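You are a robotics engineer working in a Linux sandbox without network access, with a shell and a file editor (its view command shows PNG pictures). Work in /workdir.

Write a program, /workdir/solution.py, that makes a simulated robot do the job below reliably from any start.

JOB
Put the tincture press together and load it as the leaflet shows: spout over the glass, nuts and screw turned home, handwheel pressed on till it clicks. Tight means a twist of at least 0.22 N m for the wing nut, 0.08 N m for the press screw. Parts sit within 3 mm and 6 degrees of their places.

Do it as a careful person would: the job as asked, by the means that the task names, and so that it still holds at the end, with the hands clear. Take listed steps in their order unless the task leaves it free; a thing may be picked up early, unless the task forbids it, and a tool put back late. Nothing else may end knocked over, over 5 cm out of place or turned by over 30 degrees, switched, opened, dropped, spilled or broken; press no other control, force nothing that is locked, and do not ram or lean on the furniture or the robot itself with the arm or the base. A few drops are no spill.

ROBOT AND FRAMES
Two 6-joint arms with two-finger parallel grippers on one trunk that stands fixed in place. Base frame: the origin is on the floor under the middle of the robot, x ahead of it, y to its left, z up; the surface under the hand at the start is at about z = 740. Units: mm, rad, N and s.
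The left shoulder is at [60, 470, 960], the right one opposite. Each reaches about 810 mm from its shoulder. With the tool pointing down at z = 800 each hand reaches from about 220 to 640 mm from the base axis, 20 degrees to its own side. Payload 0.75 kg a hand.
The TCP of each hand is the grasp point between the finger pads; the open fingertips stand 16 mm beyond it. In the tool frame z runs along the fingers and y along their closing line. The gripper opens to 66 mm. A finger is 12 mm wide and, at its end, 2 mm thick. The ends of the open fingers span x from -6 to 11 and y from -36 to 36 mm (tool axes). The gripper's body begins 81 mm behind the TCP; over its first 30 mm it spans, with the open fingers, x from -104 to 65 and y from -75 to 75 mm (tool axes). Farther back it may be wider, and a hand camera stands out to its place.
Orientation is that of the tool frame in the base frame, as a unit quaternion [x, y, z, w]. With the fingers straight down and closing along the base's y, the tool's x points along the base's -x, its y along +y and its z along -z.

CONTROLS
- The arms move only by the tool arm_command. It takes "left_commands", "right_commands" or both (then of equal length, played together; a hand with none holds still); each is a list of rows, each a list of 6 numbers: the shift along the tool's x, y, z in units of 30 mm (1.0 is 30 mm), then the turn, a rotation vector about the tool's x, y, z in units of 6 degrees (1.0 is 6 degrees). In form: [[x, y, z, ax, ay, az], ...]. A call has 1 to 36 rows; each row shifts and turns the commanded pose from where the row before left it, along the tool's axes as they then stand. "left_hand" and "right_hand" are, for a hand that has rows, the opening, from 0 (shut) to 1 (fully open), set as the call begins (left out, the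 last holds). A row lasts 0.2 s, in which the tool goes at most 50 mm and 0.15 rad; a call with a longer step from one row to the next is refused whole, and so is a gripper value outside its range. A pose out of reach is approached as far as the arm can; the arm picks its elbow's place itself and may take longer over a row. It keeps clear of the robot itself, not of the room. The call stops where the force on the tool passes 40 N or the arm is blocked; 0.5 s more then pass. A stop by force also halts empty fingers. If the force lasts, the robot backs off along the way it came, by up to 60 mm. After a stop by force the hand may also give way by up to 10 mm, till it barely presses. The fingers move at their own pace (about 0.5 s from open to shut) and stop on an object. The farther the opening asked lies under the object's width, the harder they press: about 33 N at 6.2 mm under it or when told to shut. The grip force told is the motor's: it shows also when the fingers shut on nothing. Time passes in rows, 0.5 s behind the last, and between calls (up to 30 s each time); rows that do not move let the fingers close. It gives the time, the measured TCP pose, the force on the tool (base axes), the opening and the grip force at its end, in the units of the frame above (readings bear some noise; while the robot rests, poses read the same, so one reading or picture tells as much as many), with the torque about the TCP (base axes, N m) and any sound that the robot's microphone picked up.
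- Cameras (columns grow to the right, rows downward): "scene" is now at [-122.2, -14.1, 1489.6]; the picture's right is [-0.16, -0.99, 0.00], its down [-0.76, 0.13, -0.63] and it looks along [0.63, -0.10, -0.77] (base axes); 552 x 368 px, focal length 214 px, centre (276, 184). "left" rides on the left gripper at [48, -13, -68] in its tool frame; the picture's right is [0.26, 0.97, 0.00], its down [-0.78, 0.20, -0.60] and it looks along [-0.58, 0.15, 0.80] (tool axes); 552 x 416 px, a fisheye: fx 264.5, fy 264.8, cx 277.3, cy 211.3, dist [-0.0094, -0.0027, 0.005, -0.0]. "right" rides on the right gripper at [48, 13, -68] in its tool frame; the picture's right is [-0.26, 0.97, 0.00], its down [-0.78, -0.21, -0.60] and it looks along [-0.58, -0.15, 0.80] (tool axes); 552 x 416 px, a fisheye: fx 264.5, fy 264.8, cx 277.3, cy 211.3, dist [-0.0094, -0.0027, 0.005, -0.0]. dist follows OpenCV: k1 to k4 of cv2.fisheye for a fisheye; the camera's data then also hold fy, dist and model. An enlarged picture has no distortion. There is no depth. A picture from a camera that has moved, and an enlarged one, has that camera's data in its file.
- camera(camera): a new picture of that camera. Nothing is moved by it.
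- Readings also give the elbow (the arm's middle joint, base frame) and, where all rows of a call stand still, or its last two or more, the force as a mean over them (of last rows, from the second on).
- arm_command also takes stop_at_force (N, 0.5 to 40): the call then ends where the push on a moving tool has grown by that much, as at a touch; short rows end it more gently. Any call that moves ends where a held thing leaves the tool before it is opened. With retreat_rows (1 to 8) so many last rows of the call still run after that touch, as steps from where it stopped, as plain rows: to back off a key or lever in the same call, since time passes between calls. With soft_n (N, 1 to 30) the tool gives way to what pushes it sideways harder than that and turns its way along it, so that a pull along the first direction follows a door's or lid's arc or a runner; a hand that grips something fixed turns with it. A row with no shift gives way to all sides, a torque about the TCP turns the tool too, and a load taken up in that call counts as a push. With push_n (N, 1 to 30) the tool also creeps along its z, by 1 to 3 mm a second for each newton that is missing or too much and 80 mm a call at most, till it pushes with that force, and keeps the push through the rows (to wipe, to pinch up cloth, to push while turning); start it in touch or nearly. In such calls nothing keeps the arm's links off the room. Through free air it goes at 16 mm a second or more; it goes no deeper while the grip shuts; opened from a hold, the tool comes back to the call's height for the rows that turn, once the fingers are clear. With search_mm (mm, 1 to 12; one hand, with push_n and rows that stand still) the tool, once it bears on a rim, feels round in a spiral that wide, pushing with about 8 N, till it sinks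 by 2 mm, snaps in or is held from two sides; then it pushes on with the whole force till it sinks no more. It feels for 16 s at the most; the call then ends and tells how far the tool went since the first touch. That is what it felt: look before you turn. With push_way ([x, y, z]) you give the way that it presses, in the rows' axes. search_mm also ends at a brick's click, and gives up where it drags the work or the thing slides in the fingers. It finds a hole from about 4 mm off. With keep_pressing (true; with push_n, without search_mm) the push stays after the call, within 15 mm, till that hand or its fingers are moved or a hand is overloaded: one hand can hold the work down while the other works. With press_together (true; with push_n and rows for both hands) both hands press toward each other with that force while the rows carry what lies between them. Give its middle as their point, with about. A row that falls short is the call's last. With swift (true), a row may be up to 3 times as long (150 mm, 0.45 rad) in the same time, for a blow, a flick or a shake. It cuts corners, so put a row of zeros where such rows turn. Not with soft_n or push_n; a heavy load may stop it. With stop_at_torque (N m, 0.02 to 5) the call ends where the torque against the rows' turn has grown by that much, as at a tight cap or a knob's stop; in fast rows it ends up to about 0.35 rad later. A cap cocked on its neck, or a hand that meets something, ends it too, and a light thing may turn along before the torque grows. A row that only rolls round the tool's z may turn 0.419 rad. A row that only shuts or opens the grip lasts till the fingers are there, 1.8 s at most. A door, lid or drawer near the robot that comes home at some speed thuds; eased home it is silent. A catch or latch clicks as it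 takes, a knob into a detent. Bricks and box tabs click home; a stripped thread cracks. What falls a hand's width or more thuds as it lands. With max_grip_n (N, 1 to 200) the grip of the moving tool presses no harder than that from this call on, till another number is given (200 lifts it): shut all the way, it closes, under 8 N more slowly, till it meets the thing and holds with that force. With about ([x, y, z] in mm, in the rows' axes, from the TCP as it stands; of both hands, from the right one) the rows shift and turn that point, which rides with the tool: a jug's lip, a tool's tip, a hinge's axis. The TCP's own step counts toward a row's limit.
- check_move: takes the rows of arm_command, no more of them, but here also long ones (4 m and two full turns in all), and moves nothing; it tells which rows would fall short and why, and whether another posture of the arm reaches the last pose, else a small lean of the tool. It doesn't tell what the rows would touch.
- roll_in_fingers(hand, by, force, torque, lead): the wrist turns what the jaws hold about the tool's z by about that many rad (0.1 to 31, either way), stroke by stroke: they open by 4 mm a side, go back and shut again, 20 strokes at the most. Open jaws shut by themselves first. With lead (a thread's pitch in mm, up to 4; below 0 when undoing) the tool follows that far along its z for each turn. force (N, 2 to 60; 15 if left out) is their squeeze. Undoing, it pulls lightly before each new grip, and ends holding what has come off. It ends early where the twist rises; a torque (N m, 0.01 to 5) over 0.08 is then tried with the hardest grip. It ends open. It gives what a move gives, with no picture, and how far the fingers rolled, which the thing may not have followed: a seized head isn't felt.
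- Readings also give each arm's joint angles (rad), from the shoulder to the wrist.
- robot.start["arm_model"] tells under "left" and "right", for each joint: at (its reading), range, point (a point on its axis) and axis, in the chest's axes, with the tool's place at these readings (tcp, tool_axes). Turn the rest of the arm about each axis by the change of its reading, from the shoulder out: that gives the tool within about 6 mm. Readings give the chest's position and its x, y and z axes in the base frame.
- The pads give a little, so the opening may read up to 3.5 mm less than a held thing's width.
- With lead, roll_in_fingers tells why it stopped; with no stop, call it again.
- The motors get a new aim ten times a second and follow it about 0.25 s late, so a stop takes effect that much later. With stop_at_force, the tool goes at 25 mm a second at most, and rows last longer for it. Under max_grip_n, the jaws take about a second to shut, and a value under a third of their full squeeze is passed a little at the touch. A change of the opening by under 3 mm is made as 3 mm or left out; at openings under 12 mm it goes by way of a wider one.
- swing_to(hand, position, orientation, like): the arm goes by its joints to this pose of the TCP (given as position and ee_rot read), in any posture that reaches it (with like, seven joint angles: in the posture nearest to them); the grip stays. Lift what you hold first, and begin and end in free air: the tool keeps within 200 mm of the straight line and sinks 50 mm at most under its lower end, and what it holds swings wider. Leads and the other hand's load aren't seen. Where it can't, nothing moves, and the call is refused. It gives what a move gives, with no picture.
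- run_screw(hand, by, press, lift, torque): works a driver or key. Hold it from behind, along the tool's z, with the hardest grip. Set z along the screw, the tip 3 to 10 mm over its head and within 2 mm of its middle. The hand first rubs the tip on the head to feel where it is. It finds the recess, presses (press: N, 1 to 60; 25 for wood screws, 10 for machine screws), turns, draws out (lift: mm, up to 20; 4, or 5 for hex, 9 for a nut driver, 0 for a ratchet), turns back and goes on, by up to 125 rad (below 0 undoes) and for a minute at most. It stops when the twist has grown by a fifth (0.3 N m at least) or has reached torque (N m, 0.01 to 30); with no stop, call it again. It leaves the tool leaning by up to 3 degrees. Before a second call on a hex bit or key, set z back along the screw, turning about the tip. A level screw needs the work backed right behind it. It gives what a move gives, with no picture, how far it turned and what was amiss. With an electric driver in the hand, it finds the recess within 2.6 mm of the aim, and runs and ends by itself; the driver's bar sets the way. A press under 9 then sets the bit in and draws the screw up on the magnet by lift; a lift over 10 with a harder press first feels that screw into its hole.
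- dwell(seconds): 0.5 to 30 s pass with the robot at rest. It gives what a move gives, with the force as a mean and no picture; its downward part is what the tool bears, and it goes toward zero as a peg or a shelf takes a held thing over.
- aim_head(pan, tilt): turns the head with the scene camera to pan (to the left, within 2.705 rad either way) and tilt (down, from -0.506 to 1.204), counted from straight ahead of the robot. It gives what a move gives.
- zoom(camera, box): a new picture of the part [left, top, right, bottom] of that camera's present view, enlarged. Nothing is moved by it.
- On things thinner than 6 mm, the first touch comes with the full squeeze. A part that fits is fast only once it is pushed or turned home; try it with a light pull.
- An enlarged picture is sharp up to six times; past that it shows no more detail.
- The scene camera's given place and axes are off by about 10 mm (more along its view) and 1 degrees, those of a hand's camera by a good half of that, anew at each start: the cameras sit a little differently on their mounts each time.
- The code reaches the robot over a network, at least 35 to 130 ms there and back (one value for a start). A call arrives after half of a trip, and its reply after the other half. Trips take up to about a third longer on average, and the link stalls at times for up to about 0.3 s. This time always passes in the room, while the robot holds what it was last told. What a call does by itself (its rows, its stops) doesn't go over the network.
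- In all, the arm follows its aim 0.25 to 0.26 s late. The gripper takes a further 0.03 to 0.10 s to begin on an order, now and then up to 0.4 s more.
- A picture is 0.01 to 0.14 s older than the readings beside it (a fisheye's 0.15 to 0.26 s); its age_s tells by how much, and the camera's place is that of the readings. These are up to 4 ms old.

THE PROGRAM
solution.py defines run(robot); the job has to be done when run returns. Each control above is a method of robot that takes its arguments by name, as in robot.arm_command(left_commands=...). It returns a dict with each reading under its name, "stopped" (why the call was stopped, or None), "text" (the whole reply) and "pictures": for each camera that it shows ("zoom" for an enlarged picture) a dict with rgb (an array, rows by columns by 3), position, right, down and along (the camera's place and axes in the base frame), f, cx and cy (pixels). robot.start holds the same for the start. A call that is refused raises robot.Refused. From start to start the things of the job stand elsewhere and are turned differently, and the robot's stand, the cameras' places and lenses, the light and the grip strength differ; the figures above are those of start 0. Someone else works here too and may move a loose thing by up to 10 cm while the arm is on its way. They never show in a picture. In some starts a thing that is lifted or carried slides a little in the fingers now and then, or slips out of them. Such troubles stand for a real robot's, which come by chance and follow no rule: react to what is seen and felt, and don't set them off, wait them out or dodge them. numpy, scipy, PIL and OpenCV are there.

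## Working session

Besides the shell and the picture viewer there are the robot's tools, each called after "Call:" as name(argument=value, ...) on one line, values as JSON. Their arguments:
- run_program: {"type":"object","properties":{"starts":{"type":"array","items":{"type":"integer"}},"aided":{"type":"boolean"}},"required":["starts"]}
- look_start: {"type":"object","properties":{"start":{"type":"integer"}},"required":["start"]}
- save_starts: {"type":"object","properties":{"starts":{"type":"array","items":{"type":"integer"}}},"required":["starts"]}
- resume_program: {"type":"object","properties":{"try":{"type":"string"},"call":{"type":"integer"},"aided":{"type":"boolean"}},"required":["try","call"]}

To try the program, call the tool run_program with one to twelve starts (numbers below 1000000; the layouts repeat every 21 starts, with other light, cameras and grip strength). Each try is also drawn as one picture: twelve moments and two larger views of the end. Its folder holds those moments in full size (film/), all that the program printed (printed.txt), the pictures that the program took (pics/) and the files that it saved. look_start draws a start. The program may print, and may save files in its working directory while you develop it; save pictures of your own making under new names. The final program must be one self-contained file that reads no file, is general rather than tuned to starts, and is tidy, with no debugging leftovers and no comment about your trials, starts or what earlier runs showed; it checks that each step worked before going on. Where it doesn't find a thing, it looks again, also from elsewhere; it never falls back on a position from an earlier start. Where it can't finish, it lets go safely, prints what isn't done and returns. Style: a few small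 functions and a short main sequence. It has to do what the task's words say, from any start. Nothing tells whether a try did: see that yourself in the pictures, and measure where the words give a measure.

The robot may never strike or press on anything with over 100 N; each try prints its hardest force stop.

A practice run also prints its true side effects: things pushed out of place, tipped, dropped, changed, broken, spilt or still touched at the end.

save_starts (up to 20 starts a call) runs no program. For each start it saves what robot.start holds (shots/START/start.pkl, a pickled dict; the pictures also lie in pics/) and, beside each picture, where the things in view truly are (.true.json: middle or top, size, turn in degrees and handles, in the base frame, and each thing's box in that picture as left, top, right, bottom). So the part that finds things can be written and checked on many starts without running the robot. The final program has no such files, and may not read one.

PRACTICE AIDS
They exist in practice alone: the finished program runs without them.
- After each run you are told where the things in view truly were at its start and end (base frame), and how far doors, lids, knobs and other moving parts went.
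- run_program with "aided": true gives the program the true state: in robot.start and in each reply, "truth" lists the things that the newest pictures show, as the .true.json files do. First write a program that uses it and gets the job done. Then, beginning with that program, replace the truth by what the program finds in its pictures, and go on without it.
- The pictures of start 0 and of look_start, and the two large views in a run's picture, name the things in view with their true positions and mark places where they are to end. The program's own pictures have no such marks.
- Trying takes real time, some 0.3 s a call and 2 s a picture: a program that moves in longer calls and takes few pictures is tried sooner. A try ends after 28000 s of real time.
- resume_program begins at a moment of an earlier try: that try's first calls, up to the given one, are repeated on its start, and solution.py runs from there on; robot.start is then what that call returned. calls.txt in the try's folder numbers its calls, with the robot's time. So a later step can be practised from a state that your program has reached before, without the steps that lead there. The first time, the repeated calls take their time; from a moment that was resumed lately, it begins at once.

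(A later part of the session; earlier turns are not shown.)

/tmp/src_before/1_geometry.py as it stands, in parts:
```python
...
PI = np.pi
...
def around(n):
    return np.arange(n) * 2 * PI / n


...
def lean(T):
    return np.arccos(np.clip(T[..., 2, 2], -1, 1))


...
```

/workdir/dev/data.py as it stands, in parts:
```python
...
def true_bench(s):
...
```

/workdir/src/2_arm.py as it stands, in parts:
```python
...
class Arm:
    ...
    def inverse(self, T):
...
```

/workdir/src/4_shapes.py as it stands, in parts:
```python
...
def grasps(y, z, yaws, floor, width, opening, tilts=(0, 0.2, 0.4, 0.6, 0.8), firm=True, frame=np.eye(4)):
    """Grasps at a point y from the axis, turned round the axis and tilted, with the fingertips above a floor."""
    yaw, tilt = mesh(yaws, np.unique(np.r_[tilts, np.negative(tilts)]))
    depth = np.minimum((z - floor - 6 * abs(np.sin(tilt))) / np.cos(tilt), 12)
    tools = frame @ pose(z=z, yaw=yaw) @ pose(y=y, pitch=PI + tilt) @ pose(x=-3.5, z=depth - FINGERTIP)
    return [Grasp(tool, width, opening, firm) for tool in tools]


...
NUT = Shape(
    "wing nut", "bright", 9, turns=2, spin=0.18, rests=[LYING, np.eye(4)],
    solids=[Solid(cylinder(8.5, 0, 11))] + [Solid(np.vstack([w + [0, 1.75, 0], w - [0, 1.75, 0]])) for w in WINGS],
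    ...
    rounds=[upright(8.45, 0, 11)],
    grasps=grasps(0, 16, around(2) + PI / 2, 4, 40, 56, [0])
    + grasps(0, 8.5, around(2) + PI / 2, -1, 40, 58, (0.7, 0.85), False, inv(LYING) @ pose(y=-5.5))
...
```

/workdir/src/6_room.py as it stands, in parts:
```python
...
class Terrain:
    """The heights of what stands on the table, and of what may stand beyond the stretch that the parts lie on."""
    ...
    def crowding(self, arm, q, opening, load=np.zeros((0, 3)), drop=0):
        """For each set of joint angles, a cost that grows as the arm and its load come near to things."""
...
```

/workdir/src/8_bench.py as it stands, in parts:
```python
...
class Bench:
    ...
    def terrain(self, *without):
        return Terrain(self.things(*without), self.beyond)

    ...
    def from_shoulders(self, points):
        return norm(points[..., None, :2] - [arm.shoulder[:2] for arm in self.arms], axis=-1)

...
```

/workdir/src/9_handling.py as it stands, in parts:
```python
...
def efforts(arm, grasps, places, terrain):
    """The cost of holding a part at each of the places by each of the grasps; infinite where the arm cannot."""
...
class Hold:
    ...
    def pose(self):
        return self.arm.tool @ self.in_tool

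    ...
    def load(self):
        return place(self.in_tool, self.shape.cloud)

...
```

View /workdir/pics/a.png

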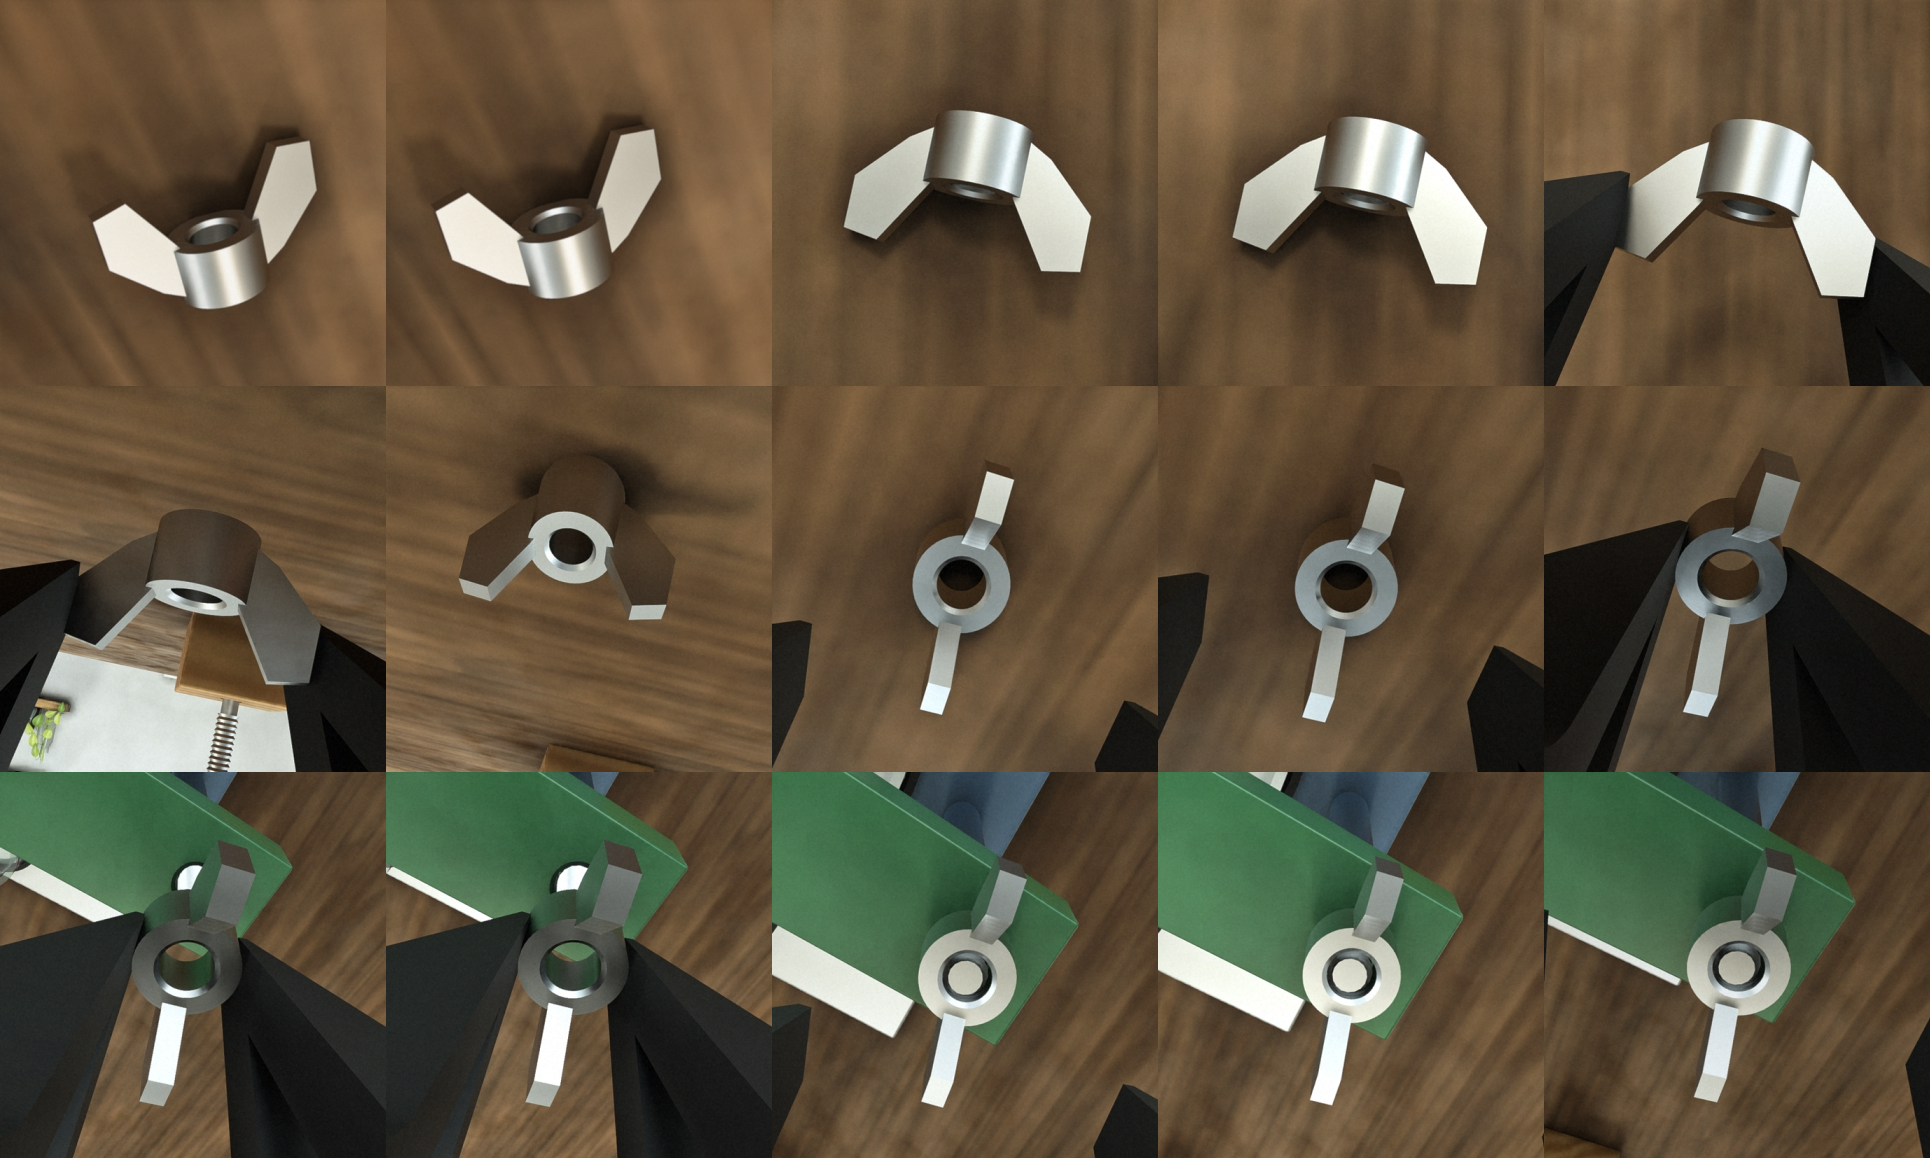

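```bash
cd /workdir && python3 - <<'E'
p='src/4_shapes.py'; s=open(p).read()
s=s.replace("grasps(0, 16, around(2) + PI / 2, 4, 40, 56, [0])","grasps(0, 16, around(2) + PI / 2, 4, 40, 56, (0, 0.25, 0.5, 0.75))")
s=s.replace("turns=2, spin=0.18, rests=","turns=2, spin=0.18, support=0.45, rests=")
open(p,'w').write(s)
E
cd dev; export OMP_NUM_THREADS=1 OPENBLAS_NUM_THREADS=1; (timeout 560 python3 t27.py 0 1 2 3 4 5 6 7 8 9 > /tmp/a1 2>&1 & timeout 560 python3 t27.py 10 11 12 13 14 15 16 17 18 19 > /tmp/a2 2>&1; wait; cat /tmp/a1 /tmp/a2); rm -f ../pics/a.png; python3 t28.py $(seq 0 19)
```

```text
0 ok [] 11+6s aside 5 carries 11 slides 1 ['slide 142+14 right [-357.  -54.] [299. -49.] turn 75 short [-49.] holder [45. 53. 52. 54. 81.]']
1 ok [] 11+8s aside 2 carries 13 slides 1 ['slide 69+7 left [-115.  -35.] [300.  21.] turn 6 short [-32.] holder [140. 140. 142. 144. 148.]']
2 ok [] 8+6s aside 2 carries 13 slides 1 ['slide 215+10 right [-304.  114.] [359.  53.] turn -91 short [-13.] holder [ 31.  44.  81. 127. 129.]']
3 ok [] 10+4s aside 4 carries 11 slides 1 ['slide 88+7 right [-267.   37.] [308.  42.] turn -82 short [-26.] holder [ 62.  62. 102.  70. 100.]']
4 no hand can take the wing nut there [] 17+0s aside 12 carries 0 slides 1 ['slide 132+9 right [-299.   68.] [309.  79.] turn -89 short [-24.] holder [ 39.  55.  60. 118. 121.]']
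5 ok [] 9+8s aside 2 carries 13 slides 1 ['slide 93+9 left [-261.  -57.] [313. -93.] turn 72 short [-28.] holder [ 96. 112. 132. 139. 157.]']
6 ok [] 10+7s aside 3 carries 12 slides 1 ['slide 98+10 right [-319.   96.] [296.  83.] turn -90 short [-25.] holder [ 59.  56.  74. 119. 103.]']
7 ok [] 11+6s aside 5 carries 12 slides 1 ['slide 281+7 left [-283. -131.] [355.  54.] turn 91 short [-8.] holder [113. 104. 106. 118. 140.]']
8 no hand can take the crossbar there [] 15+0s aside 9 carries 0 slides 1 ['slide 145+9 left [-303. -131.] [336. -35.] turn 78 short [-9.] holder [138.  97.  90. 109. 131.]']
9 ok [] 8+8s aside 2 carries 14 slides 1 ['slide 153+7 left [-225. -148.] [ 357. -139.] turn 81 short [-26.] holder [67. 35. 22. 29. 52.]']
10 ok [] 15+8s aside 4 carries 12 slides 1 ['slide 140+7 left [-281. -125.] [298. -78.] turn 86 short [-17.] holder [ 89. 101. 103. 115. 141.]']
11 ok [] 10+8s aside 2 carries 13 slides 1 ['slide 100+7 right [-270.   85.] [299. -92.] turn -69 short [-26.] holder [ 48.  38.  95. 114. 112.]']
12 ok [] 10+10s aside 1 carries 15 slides 1 ['slide 289+9 right [-199. -137.] [ 384. -133.] turn -36 short [-7.] holder [102.  48.   2.   4.   6.]']
13 no hand can take the wing nut there [] 9+0s aside 2 carries 0 slides 0 ['slide 320+7 left [-176.  -18.] [370. 102.] turn -49 short [-7.] holder [ 67.  62. 109. 135. 143.]']
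14 ok [] 2+8s aside 0 carries 13 slides 0 []
15 ok [] 13+6s aside 4 carries 11 slides 1 ['slide 117+7 right [-359.   81.] [296. -37.] turn -96 short [-37.] holder [119. 150.  97. 170. 162.]']
16 ok [] 13+8s aside 4 carries 13 slides 1 ['slide 185+7 left [-280. -171.] [ 336. -123.] turn 96 short [-30.] holder [70. 36. 30. 52. 85.]']
17 ok [] 11+8s aside 2 carries 13 slides 1 ['slide 121+7 left [-235.  -39.] [316.  37.] turn 46 short [-24.] holder [105. 106. 106. 102. 106.]']
18 ok [] 10+5s aside 4 carries 12 slides 1 ['slide 122+7 left [-218. -181.] [317. -39.] turn 84 short [-27.] holder [156. 121.  90.  76.  83.]']
19 ok ['bundle'] 8+6s aside 3 carries 12 slides 1 ['slide 139+9 left [-167. -209.] [ 372. -107.] turn 80 short [-26.] holder [93. 63. 68. 56. 38.]']
```

View /workdir/pics/a.png

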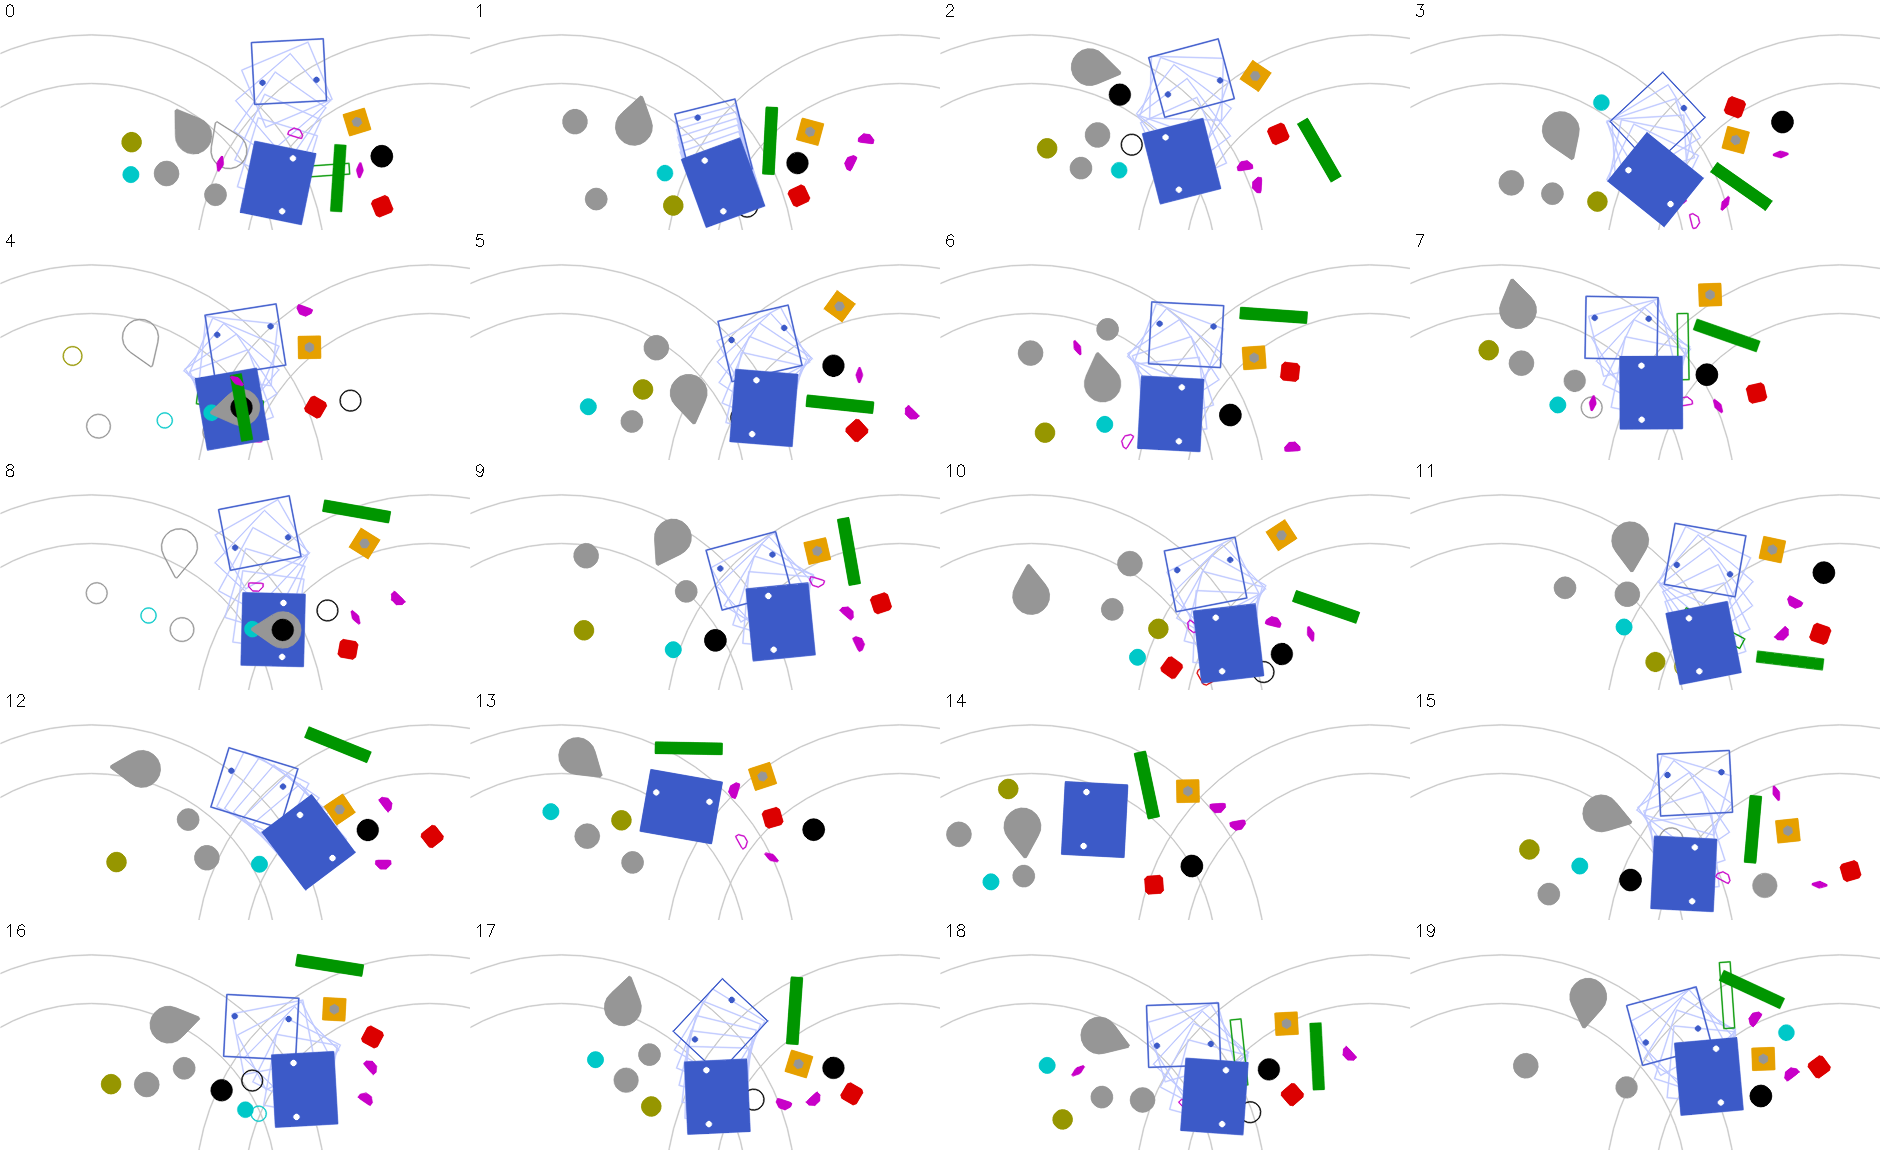

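```bash
cd /workdir; python3 -c "
import pickle
for s in (4,8,13,12): print(s,*pickle.load(open('/tmp/plan%d.pkl'%s,'rb'))[3][:22],sep='\n'); print()"
```

```text
4
slide 132+9 right [-299.   68.] [309.  79.] turn -89 short [-24.] holder [ 39.  55.  60. 118. 121.]
plan disc left [246. 131.] goal [378. 256. 740.] cost 0+0+0 tilt 0.00
plan crossbar left [328.  85.] goal [434. 424. 740.] cost 0+0+0 tilt 0.00
plan wing nut left [241.  15.]  [260.   7. 748.] cost 0+0+44 tilt 0.00
plan wing nut left [260.   7.] goal [272. 202. 740.] cost 10+9+0 tilt 0.85
plan glass left [278. 266.] goal [300. 136. 748.] cost 2+2+0 tilt 0.00
plan pan left [509. 333.] goal [314.  53. 796.] cost 3+2+0 tilt 0.00
plan disc left [378. 256.] goal [314.  53. 800.] cost 0+16+0 tilt 0.00
plan sleeve left [262. 450.] goal [314.  53. 800.] cost 2+2+0 tilt 0.00
plan bundle left [457. 522.] goal [314.  53. 846.] cost 0+0+0 tilt 0.00
plan plate right [ 333. -250.] goal [314.  53. 850.] cost 2+7+0 tilt 0.20
plan crossbar left [434. 424.] goal [314.  53. 915.] cost 0+0+0 tilt 0.00
plan wing nut left [272. 202.] goal [388.  66. 939.] cost 2+6+0 tilt 0.00

8
slide 145+9 left [-303. -131.] [336. -35.] turn 78 short [-9.] holder [138.  97.  90. 109. 131.]
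plan bundle right [331. -37.] goal [ 474. -182.  740.] cost 0+0+0 tilt 0.00
plan wing nut left [443.  13.]  [335. -21. 748.] cost 5+4+44 tilt 0.30
plan wing nut right [335. -21.] goal [ 370. -264.  740.] cost 10+9+0 tilt 0.85
plan glass left [375. 311.] goal [337.  22. 748.] cost 0+2+0 tilt 0.00
plan pan left [566. 225.] goal [335. -62. 796.] cost 5+7+0 tilt 0.40
plan disc left [437. 455.] goal [335. -62. 800.] cost 7+17+0 tilt 0.60
plan sleeve left [336. 218.] goal [335. -62. 800.] cost 0+10+0 tilt 0.00
plan bundle right [ 474. -182.] goal [335. -62. 846.] cost 0+0+0 tilt 0.00
plan plate right [ 389. -186.] goal [335. -62. 850.] cost 0+0+0 tilt 0.00

13
slide 320+7 left [-176.  -18.] [370. 102.] turn -49 short [-7.] holder [ 67.  62. 109. 135. 143.]
plan wing nut right [393. -43.]  [365.  -3. 748.] cost 0+0+43 tilt 0.00
plan wing nut right [365.  -3.] goal [ 342. -114.  740.] cost 10+10+0 tilt 0.85

12
slide 289+9 right [-199. -137.] [ 384. -133.] turn -36 short [-7.] holder [102.  48.   2.   4.   6.]
plan plate right [ 321. -112.] goal [ 418. -298.  740.] cost 0+0+0 tilt 0.00
plan glass right [323.   3.] goal [349. -87. 748.] cost 0+5+0 tilt 0.00
plan pan left [588. 329.] goal [ 400. -155.  796.] cost 12+17+0 tilt 0.60
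plan disc left [447. 201.]  [344.   8. 740.] cost 0+0+41 tilt 0.00
plan disc right [344.   8.] goal [ 400. -155.  800.] cost 0+16+0 tilt 0.00
plan sleeve right [341. 149.] goal [ 400. -155.  800.] cost 9+10+0 tilt 0.60
plan bundle left [329. 400.] goal [ 400. -155.  846.] cost 10+17+0 tilt 0.80
plan plate right [ 418. -298.] goal [ 400. -155.  850.] cost 1+0+0 tilt 0.00
plan crossbar right [ 655. -215.]  [ 560. -282.  740.] cost 7+6+26 tilt 0.40
plan crossbar right [ 560. -282.] goal [ 400. -155.  915.] cost 1+0+0 tilt 0.00
plan wing nut right [ 311. -341.]  [ 334. -363.  748.] cost 5+4+45 tilt 0.30
plan wing nut right [ 334. -363.] goal [ 460. -110.  939.] cost 10+10+0 tilt 0.82
plan wing nut right [ 499. -359.]  [ 482. -419.  748.] cost 0+0+45 tilt 0.00
plan wing nut right [ 482. -419.] goal [ 340. -200.  939.] cost 10+10+0 tilt 0.82
plan press screw right [ 475. -220.] goal [ 400. -155.  893.] cost 5+0+0 tilt 0.00
plan handwheel right [ 400. -477.] goal [ 400. -155.  983.] cost 1+0+0 tilt 0.00
```

```bash
cd /workdir && sed -i 's/4, 40, 56, (0, 0.25, 0.5, 0.75))/4, 40, 56, (0, 0.2, 0.4, 0.6))/' src/4_shapes.py && cd dev && cat > t30.py <<'E'
from data import *
for s in range(20):
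  b=true_bench(s)
  for p in b.parts:
    if p.lost: continue
    ter=b.terrain(p); G=p.shape.grasps
    c=np.array([efforts(a,G,p.pose[None],ter)[0] for a in b.arms]); free=Terrain([],b.beyond); c0=np.array([efforts(a,G,p.pose[None],free)[0] for a in b.arms])
    if c.min()>20:
        print(s,p.shape.name,p.pose[:2,3],'far',b.from_shoulders(p.pose[:3,3]),'cost %.0f alone %.0f'%(c.min(),c0.min()),'n',np.isfinite(c).sum(),np.isfinite(c0).sum())
        if not np.isfinite(c.min()):
          for a in b.arms:
            T=p.pose@np.array([g.tool for g in G]); q=a.inverse(T); qa=a.inverse(pose(z=60)@T)
            for k in np.where((PI-lean(T)<.95)&(q[:,2]>.55))[0][:14]: print('    ',a.name,'tilt %.2f'%(PI-lean(T[k])),q[k],qa[k,2].round(2),ter.crowding(a,q[k:k+1],G[k].opening))
E
python3 t30.py
```

```text
4 wing nut [ 571.66 -117.24] far [778.88 621.48] cost inf alone 7 n 0 8
     right tilt 0.70 [ 0.78  1.1   0.95 -0.81  0.93 -1.56] 0.98 [inf]
     right tilt 0.85 [ 0.82  1.11  1.01 -1.04  0.93 -1.36] 1.05 [inf]
     right tilt 0.85 [ 0.81  1.11  1.   -1.03  0.93  1.76] 1.03 [inf]
     right tilt 0.70 [ 0.77  1.1   0.94 -0.8   0.94  1.56] 0.95 [inf]
     right tilt 0.80 [ 0.42  0.94  1.31  1.16  0.6  -1.7 ] 1.33 [inf]
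     right tilt 0.55 [ 0.48  0.97  1.12  0.57  0.71 -1.12] 1.12 [inf]
     right tilt 0.30 [ 0.54  1.09  0.81  0.22  1.02 -0.78] 0.78 [inf]
     right tilt 0.30 [0.53 1.07 0.86 0.23 0.99 2.35] 0.84 [inf]
     right tilt 0.55 [0.47 0.96 1.15 0.59 0.69 1.99] 1.16 [inf]
     right tilt 0.80 [0.42 0.94 1.33 1.18 0.59 1.4 ] 1.35 [inf]
8 crossbar [ 664. -267.] far [952.88 637.2 ] cost inf alone 5 n 0 33
     right tilt 0.80 [ 0.1   1.21  0.74  0.87  1.12 -1.67] 0.77 [inf]
     right tilt 0.60 [ 0.15  1.21  0.63  0.62  1.16 -1.46] 0.64 [inf]
     right tilt 0.60 [0.14 1.21 0.66 0.63 1.15 1.66] 0.67 [inf]
     right tilt 0.80 [0.09 1.21 0.75 0.88 1.12 1.45] 0.79 [inf]
     right tilt 0.70 [ 0.12  1.17  0.72  0.75  1.14 -1.56] 0.72 [inf]
     right tilt 0.55 [ 0.16  1.19  0.61  0.56  1.2  -1.41] 0.59 [inf]
     right tilt 0.55 [ 0.49  1.15  0.72 -0.57  1.12 -1.74] 0.7 [inf]
     right tilt 0.70 [ 0.54  1.13  0.82 -0.76  1.07 -1.57] 0.82 [inf]
     right tilt 0.40 [ 0.43  1.08  0.81 -0.36  1.02 -2.12] 0.78 [inf]
     right tilt 0.55 [ 0.47  1.02  0.99 -0.57  0.86 -1.92] 0.97 [inf]
     right tilt 0.70 [ 0.51  0.99  1.11 -0.84  0.78 -1.66] 1.11 [inf]
     right tilt 0.40 [ 0.4   1.    0.96 -0.28  0.86 -2.42] 0.93 [inf]
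     right tilt 0.55 [ 0.43  0.94  1.15 -0.51  0.65 -2.2 ] 1.14 [inf]
     right tilt 0.70 [ 0.46  0.91  1.29 -0.87  0.52 -1.83] 1.29 [inf]
13 crossbar [645. 116.] far [683.77 828.02] cost inf alone 10 n 0 7
     left tilt 0.70 [ 0.38  1.24  0.57  0.68  0.99 -1.23] 0.57 [9.]
     left tilt 0.70 [ 0.42  1.09  0.89  0.66  0.68 -1.06] 0.89 [inf]
     left tilt 0.55 [ 0.45  1.18  0.64  0.39  0.9  -0.79] 0.61 [9.]
     left tilt 0.70 [ 0.48  1.02  1.04  0.48  0.46 -0.68] 1.04 [inf]
     left tilt 0.55 [ 0.5   1.1   0.8   0.24  0.73 -0.45] 0.78 [30.]
     left tilt 0.70 [ 0.54  1.    1.08 -0.01  0.37  0.01] 1.08 [inf]
     left tilt 0.55 [ 0.54  1.08  0.85 -0.    0.67  0.01] 0.83 [inf]
     left tilt 0.70 [ 0.61  1.02  1.03 -0.48  0.46  0.7 ] 1.03 [inf]
     left tilt 0.55 [ 0.59  1.1   0.8  -0.25  0.73  0.46] 0.78 [inf]
     left tilt 0.70 [ 0.67  1.09  0.88 -0.66  0.69  1.06] 0.89 [inf]
     left tilt 0.55 [ 0.64  1.18  0.63 -0.4   0.9   0.8 ] 0.61 [inf]
     left tilt 0.70 [ 0.71  1.25  0.56 -0.67  1.    1.23] 0.56 [inf]
     left tilt 0.70 [0.37 1.23 0.62 0.69 0.97 1.88] 0.63 [9.]
     left tilt 0.55 [0.45 1.15 0.7  0.41 0.86 2.32] 0.69 [9.]
13 wing nut [532.22   1.52] far [665.18 667.32] cost inf alone 10 n 0 6
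     left tilt 0.80 [ 0.92  1.03  1.11 -1.    0.52  1.4 ] 1.14 [inf]
     left tilt 0.55 [ 0.88  1.11  0.83 -0.42  0.77  0.82] 0.83 [inf]
     left tilt 0.55 [ 0.88  1.09  0.88 -0.44  0.75 -2.29] 0.88 [inf]
     left tilt 0.80 [ 0.93  1.03  1.14 -1.04  0.51 -1.7 ] 1.16 [inf]
     right tilt 0.85 [ 0.63  1.    1.22  1.23  0.5  -1.65] 1.25 [inf]
     right tilt 0.70 [ 0.66  1.01  1.11  0.79  0.56 -1.2 ] 1.13 [inf]
     right tilt 0.70 [0.65 1.01 1.14 0.82 0.54 1.9 ] 1.16 [inf]
     right tilt 0.85 [0.63 1.   1.24 1.27 0.5  1.45] 1.28 [inf]
```

```bash
cd /workdir && cat build.sh && wc -l src/*.py dev/*.py && cat src/1_geometry.py src/2_arm.py
```

```text
#!/bin/bash
# build.sh [dev files...] : joins the modules (and any development tail) into solution.py
cd /workdir; cat src/*.py > solution.py
if [ $# -gt 0 ]; then cat dev/harness.py >> solution.py; for f in "$@"; do cat dev/$f >> solution.py; done; fi
python3 -c "import solution" && wc -l solution.py
    79 src/1_geometry.py
   177 src/2_arm.py
    24 src/3_camera.py
   240 src/4_shapes.py
   147 src/5_vision.py
    87 src/6_room.py
    75 src/7_finding.py
   223 src/8_bench.py
   194 src/9_handling.py
   118 src/9s_base.py
    74 src/9t_threads.py
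    69 src/9z_main.py
    22 dev/aid.py
     1 dev/all.py
    35 dev/cal6.py
    73 dev/data.py
    50 dev/dims.py
    18 dev/e1.py
    33 dev/e2.py
    34 dev/e3.py
    13 dev/e4.py
    23 dev/e5.py
    34 dev/e6.py
    23 dev/e6b.py
    27 dev/e7.py
    21 dev/fake.py
    18 dev/harness.py
    27 dev/kin.py
    52 dev/lib0.py
    19 dev/m0.py
    20 dev/m1.py
    82 dev/m2.py
    36 dev/m3.py
    16 dev/m4.py
    29 dev/m5.py
    14 dev/m6.py
    10 dev/m7.py
    41 dev/note.py
    14 dev/t1.py
    10 dev/t10.py
    10 dev/t11.py
     8 dev/t12.py
     8 dev/t13.py
     4 dev/t14.py
     4 dev/t15.py
    12 dev/t16.py
     7 dev/t17.py
    18 dev/t18.py
    13 dev/t19.py
    22 dev/t2.py
    11 dev/t20.py
     9 dev/t21.py
    19 dev/t22.py
     6 dev/t23.py
    24 dev/t24.py
    18 dev/t25.py
    12 dev/t26.py
    19 dev/t27.py
    21 dev/t28.py
     3 dev/t29.py
    12 dev/t3.py
    13 dev/t30.py
    13 dev/t4.py
    24 dev/t5.py
    11 dev/t6.py
    22 dev/t7.py
    11 dev/t8.py
     5 dev/t9.py
     3 dev/tell.py
    92 dev/vis.py
    35 dev/x1.py
    20 dev/x2.py
    14 dev/x3.py
    24 dev/x4.py
    14 dev/x5.py
    18 dev/x6.py
    17 dev/x7.py
     5 dev/x8.py
  2903 total
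"""Assemble and load the tincture press with two camera-guided arms.

Lengths are in mm and angles in rad. Poses are 4 x 4 matrices, or stacks of them.
"""
from dataclasses import dataclass, field

import cv2
import numpy as np
from numpy.linalg import inv, norm
from scipy.ndimage import gaussian_filter1d
from scipy.optimize import least_squares
from scipy.spatial import ConvexHull
from scipy.spatial.transform import Rotation

TABLE = 740.0
PI = np.pi
RANDOM = np.random.default_rng(0)


class Setback(Exception):
    """A step did not work; it may after another look."""


# ---------------------------------------------------------------- geometry

def pose(x=0, y=0, z=0, yaw=0, pitch=0, roll=0):
    """A shift followed by turns about z, y and x. Arrays give a stack of poses."""
    v = np.stack(np.broadcast_arrays(x, y, z, yaw, pitch, roll), -1).astype(float)
    T = np.zeros(v.shape[:-1] + (4, 4))
    turns = Rotation.from_euler("ZYX", v.reshape(-1, 6)[:, 3:]).as_matrix()
    T[..., :3, :3] = turns.reshape(v.shape[:-1] + (3, 3))
    T[..., :3, 3], T[..., 3, 3] = v[..., :3], 1
    return T


def twist(v):
    """The pose of a shift and a rotation vector."""
    v = np.asarray(v, float)
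    T = np.zeros(v.shape[:-1] + (4, 4))
    T[..., :3, :3] = Rotation.from_rotvec(v[..., 3:]).as_matrix()
    T[..., :3, 3], T[..., 3, 3] = v[..., :3], 1
    return T


def untwist(T):
    return np.concatenate([T[..., :3, 3], Rotation.from_matrix(T[..., :3, :3]).as_rotvec()], -1)


def place(T, points):
    """Points of shape (n, 3), taken through one pose or a stack of them."""
    return points @ np.swapaxes(T[..., :3, :3], -1, -2) + T[..., None, :3, 3]


def unit(v):
    return v / norm(v)


def mesh(*axes):
    """Every combination of the values, as one flat array for each axis."""
    return [a.ravel() for a in np.meshgrid(*axes, indexing="ij")]


def around(n):
    return np.arange(n) * 2 * PI / n


def heading(T):
    return np.arctan2(T[..., 1, 0], T[..., 0, 0])


def lean(T):
    return np.arccos(np.clip(T[..., 2, 2], -1, 1))


def apart(A, B):
    """How far two poses differ: their height counts half and their turn at a lever of 40 mm."""
    return norm(np.r_[(A - B)[:3, 3] * [1, 1, 0.5], untwist(inv(A) @ B)[3:] * 40])


# ---------------------------------------------------------------- arms

UPPER_ARM, CROOK, FOREARM, HAND, FINGERTIP, WIDEST = 305.86, 0.196, 300.0, 199.75, 16.0, 66.0
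LOWEST_JOINTS = np.array([-2.2, -1.5, 0.5, -1.4, 0.4, -2.95])
HIGHEST_JOINTS = np.array([2.2, 1.17, 2.95, 1.4, 2.12, 2.95])


class Arm:
    """One arm with its camera. Joints and poses are true ones: the readings plus the calibration."""

    def __init__(self, robot, name):
        self.robot, self.name, self.side = robot, name, 1 if name == "right" else -1
        self.shoulder = np.array([60, -470 * self.side, 960.0])
        self.offsets, self.mount_error = np.zeros(6), np.zeros(6)
        self.sag, self.heard_snap = np.zeros(6), False
        self.take(robot.start)
        self.restart()
        self.lens = Lens(robot.start["pictures"][name])
        self.mount = inv(self.forward(self.read)) @ self.lens.given

    def take(self, reply):
        self.read = np.array(reply[self.name + "_joint angles"])[[0, 1, 3, 4, 5, 6]]
        self.gap = reply[self.name + "_finger_gap"]
        self.force = np.array(reply[self.name + "_force"])
        self.torque = -np.array(reply[self.name + "_torque"]) @ self.forward(self.read)[:3, 2]
        self.heard_snap |= "snap" in reply["text"]
        self.reply = reply

    @property
    def joints(self):
        return self.read + self.offsets

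    @property
    def tool(self):
        return self.forward(self.joints)

    @property
    def camera(self):
        """The camera's pose in the tool's frame."""
        return twist(self.mount_error) @ self.mount

    def elbow(self, q):
        return (pose(*self.shoulder, self.side * q[..., 0], q[..., 1] + CROOK)
                @ pose(z=UPPER_ARM, pitch=q[..., 2] - CROOK))

    def forward(self, q):
        return (self.elbow(q) @ pose(z=FOREARM, yaw=self.side * q[..., 3], pitch=q[..., 4])
                @ pose(z=HAND, yaw=self.side * q[..., 5]))

    def inverse(self, T):
        wrist = T[..., :3, 3] - HAND * T[..., :3, 2] - self.shoulder
        far, waist = norm(wrist, axis=-1), np.arctan2(wrist[..., 1], wrist[..., 0])
        bend = np.arccos(np.clip((far**2 - UPPER_ARM**2 - FOREARM**2) / (2 * UPPER_ARM * FOREARM), -1, 0.962))
        upper = np.arccos(wrist[..., 2] / far) - np.arctan2(FOREARM * np.sin(bend), UPPER_ARM + FOREARM * np.cos(bend))
        M = np.swapaxes(pose(yaw=waist, pitch=upper + bend), -1, -2) @ T
        return np.stack([self.side * waist, upper - CROOK, bend + CROOK,
                         self.side * np.arctan2(M[..., 1, 2], M[..., 0, 2]), lean(M),
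                         self.side * np.arctan2(M[..., 2, 1], -M[..., 2, 0])], -1)

    def allows(self, q, spare=0.0):
        read = q - self.offsets
        return np.all((read > LOWEST_JOINTS + spare) & (read < HIGHEST_JOINTS - spare), -1)

    def lag(self, q, way):
        """How far the readings rest from the aim after the joints came along the given way (+1 or -1)."""
        play = np.array([5.5, 4 + 11 * np.sin(max(q[1] + CROOK, 0)), 9, 4, 4, 4]) / 1000
        return self.sag + [0, 0.003 + play[1], 0.012, 0, 0, 0] - play * way

    def restart(self):
        """Go on from where the arm is, after a move that ended on its own terms."""
        self.plan, self.way = self.read, np.zeros(6)
        self.aim = self.read - self.lag(self.read, 0)

    @property
    def planned(self):
        return self.forward(self.plan + self.offsets)

    def rows(self, path, step=15, turn=0.13):
        """Rows of [shift, turn] that lead gently through the joint angles and take up the joints' play."""
        path, aims = np.vstack([self.plan, path - self.offsets]), [self.aim]
        for here, there in zip(path, path[1:]):
            self.way = np.where(abs(there - here) > 4e-4, np.sign(there - here), self.way)
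            aims += [here - self.lag(here, self.way), there - self.lag(there, self.way)]
        aims = resample(np.array(aims), np.arange(len(aims)), np.linspace(0, len(aims) - 1, 8 * len(aims) - 7))
        moves = steps(self.forward(aims))
        cost = np.r_[0, np.cumsum(np.maximum(norm(moves[:, :3], axis=1) / step, norm(moves[:, 3:], axis=1) / turn))]
        ramp = np.arange(int(cost[-1] * 1.05) + 3)
        pace = np.minimum(np.minimum(ramp + 1, ramp[::-1] + 0.5), 2)
        aims = resample(aims, cost, np.r_[0, np.cumsum(pace)] / pace.sum() * cost[-1])
        self.plan, self.aim = path[-1], aims[-1]
        poses = self.forward(aims)
        poses[:, :3, 3] = poses[:, :3, 3].round(1)      # as the controller rounds each row
        return np.vstack([steps(poses), np.zeros(6)])

    def roll(self, angle, pace=0.4):
        """Rows that turn the last joint alone; clockwise, looking along the fingers, is positive."""
        count = int(abs(angle) / pace) + 1
        self.plan, self.aim = (q + [0, 0, 0, 0, 0, self.side * angle] for q in (self.plan, self.aim))
        return np.vstack([np.tile([0, 0, 0, 0, 0, angle / count], (count, 1)), np.zeros(6)])

    def send(self, rows, opening=None, **options):
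        """Play the rows; whether they ran to their end."""
        scaled = (rows / np.repeat([30, np.radians(6)], 3)).tolist()
        if opening is not None:
            options[self.name + "_hand"] = float(np.clip(opening / WIDEST, 0, 1))
        for first in range(0, len(scaled), 36):
            self.take(self.robot.arm_command(**{self.name + "_commands": scaled[first:first + 36]}, **options))
            if self.reply["stopped"] or "push_n" in options:
                self.restart()
                return not self.reply["stopped"]
        return True

    def fly(self, rows, learn, **options):
        """Play rows in free air and learn from where the soft joints come to rest."""
        if not self.send(rows, **options):
            raise Setback(f"the {self.name} arm was stopped: {self.reply['stopped']}")
        self.sag += learn * np.clip(self.read - self.plan, -0.025, 0.025)

    def glide(self, goal, step=15, **options):
        """Go along a straight line, into touch if need be."""
        here = self.planned
        move = untwist(inv(here) @ goal)
        count = int(max(norm(move[:3]) / 15, norm(move[3:]) / 0.15)) + 1
        path = self.inverse(here @ twist(np.outer(np.arange(1, count + 1) / count, move)))
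        return self.send(self.rows(self.within_limits(path, self.plan), step), **options)

    def within_limits(self, path, first):
        path = np.unwrap(np.vstack([first, path]), axis=0)[1:]
        return np.clip(path, LOWEST_JOINTS + self.offsets, HIGHEST_JOINTS + self.offsets)

    def settle(self, goal, within=1.0):
        """Come down to a pose in free air, each joint from one side, until the readings agree with it."""
        end, above = self.inverse(np.array([goal, pose(z=7) @ goal]))
        if not self.allows(end, -0.02) or abs(end - self.joints).max() > 1:
            raise Setback(f"the {self.name} arm is at the end of its reach")
        run_up = np.where(above > end, 1, -1) * np.clip(abs(above - end), 0.004, 0.06)
        for learn in (0.8, 0.5, 0.3, 0):
            self.fly(np.vstack([self.rows(end + run_up), self.rows(end)]), 0)
            if apart(self.tool, goal) < within:
                break
            self.sag += learn * np.clip(self.read - self.plan, -0.025, 0.025)

    def push(self, force, **options):
        """Press straight down with a force in N."""
        self.send(np.zeros((5, 6)), push_n=force, push_way=(-self.tool[2, :3]).tolist(), **options)

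    def grip(self, opening, force=200):
        return self.send(np.zeros((3, 6)), opening, max_grip_n=force)

    def clear(self, lens, X, gap):
        """Which points of the camera's frame are in a picture and not behind a finger."""
        seen = lens.shows(lens.project(X)) & (X[:, 2] > 0.55 * norm(X, axis=1))
        for side, finger in zip((-1, 1), FINGERS):
            to_finger = pose(y=-side * gap / 2) @ self.camera
            seen &= ~finger.hides(place(to_finger, X), to_finger[:3, 3], 1.0)
        return seen

    def look(self, shape=None, T=None):
        """A picture from the hand's camera, enlarged on a shape at T if that is small enough."""
        X = place(inv(self.tool @ self.camera) @ T, shape.cloud) if shape else np.zeros((0, 3))
        pixels = self.lens.project(X[self.clear(self.lens, X, self.gap)])
        half = max(np.ptp(pixels, axis=0).max() / 2 + 22, 46) if len(pixels) else np.inf
        if half > 150:
            return View(self, self.robot.camera(camera=self.name)["pictures"][self.name])
        middle = np.clip((pixels.min(0) + pixels.max(0)) / 2, half, self.lens.size - half)
        box = np.r_[middle - half, middle + half].tolist()
        return View(self, self.robot.zoom(camera=self.name, box=box)["pictures"]["zoom"])


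def steps(poses):
    return untwist(inv(poses[:-1]) @ poses[1:])


def resample(path, marks, wanted):
    return np.stack([np.interp(wanted, marks, column) for column in path.T], -1)
```

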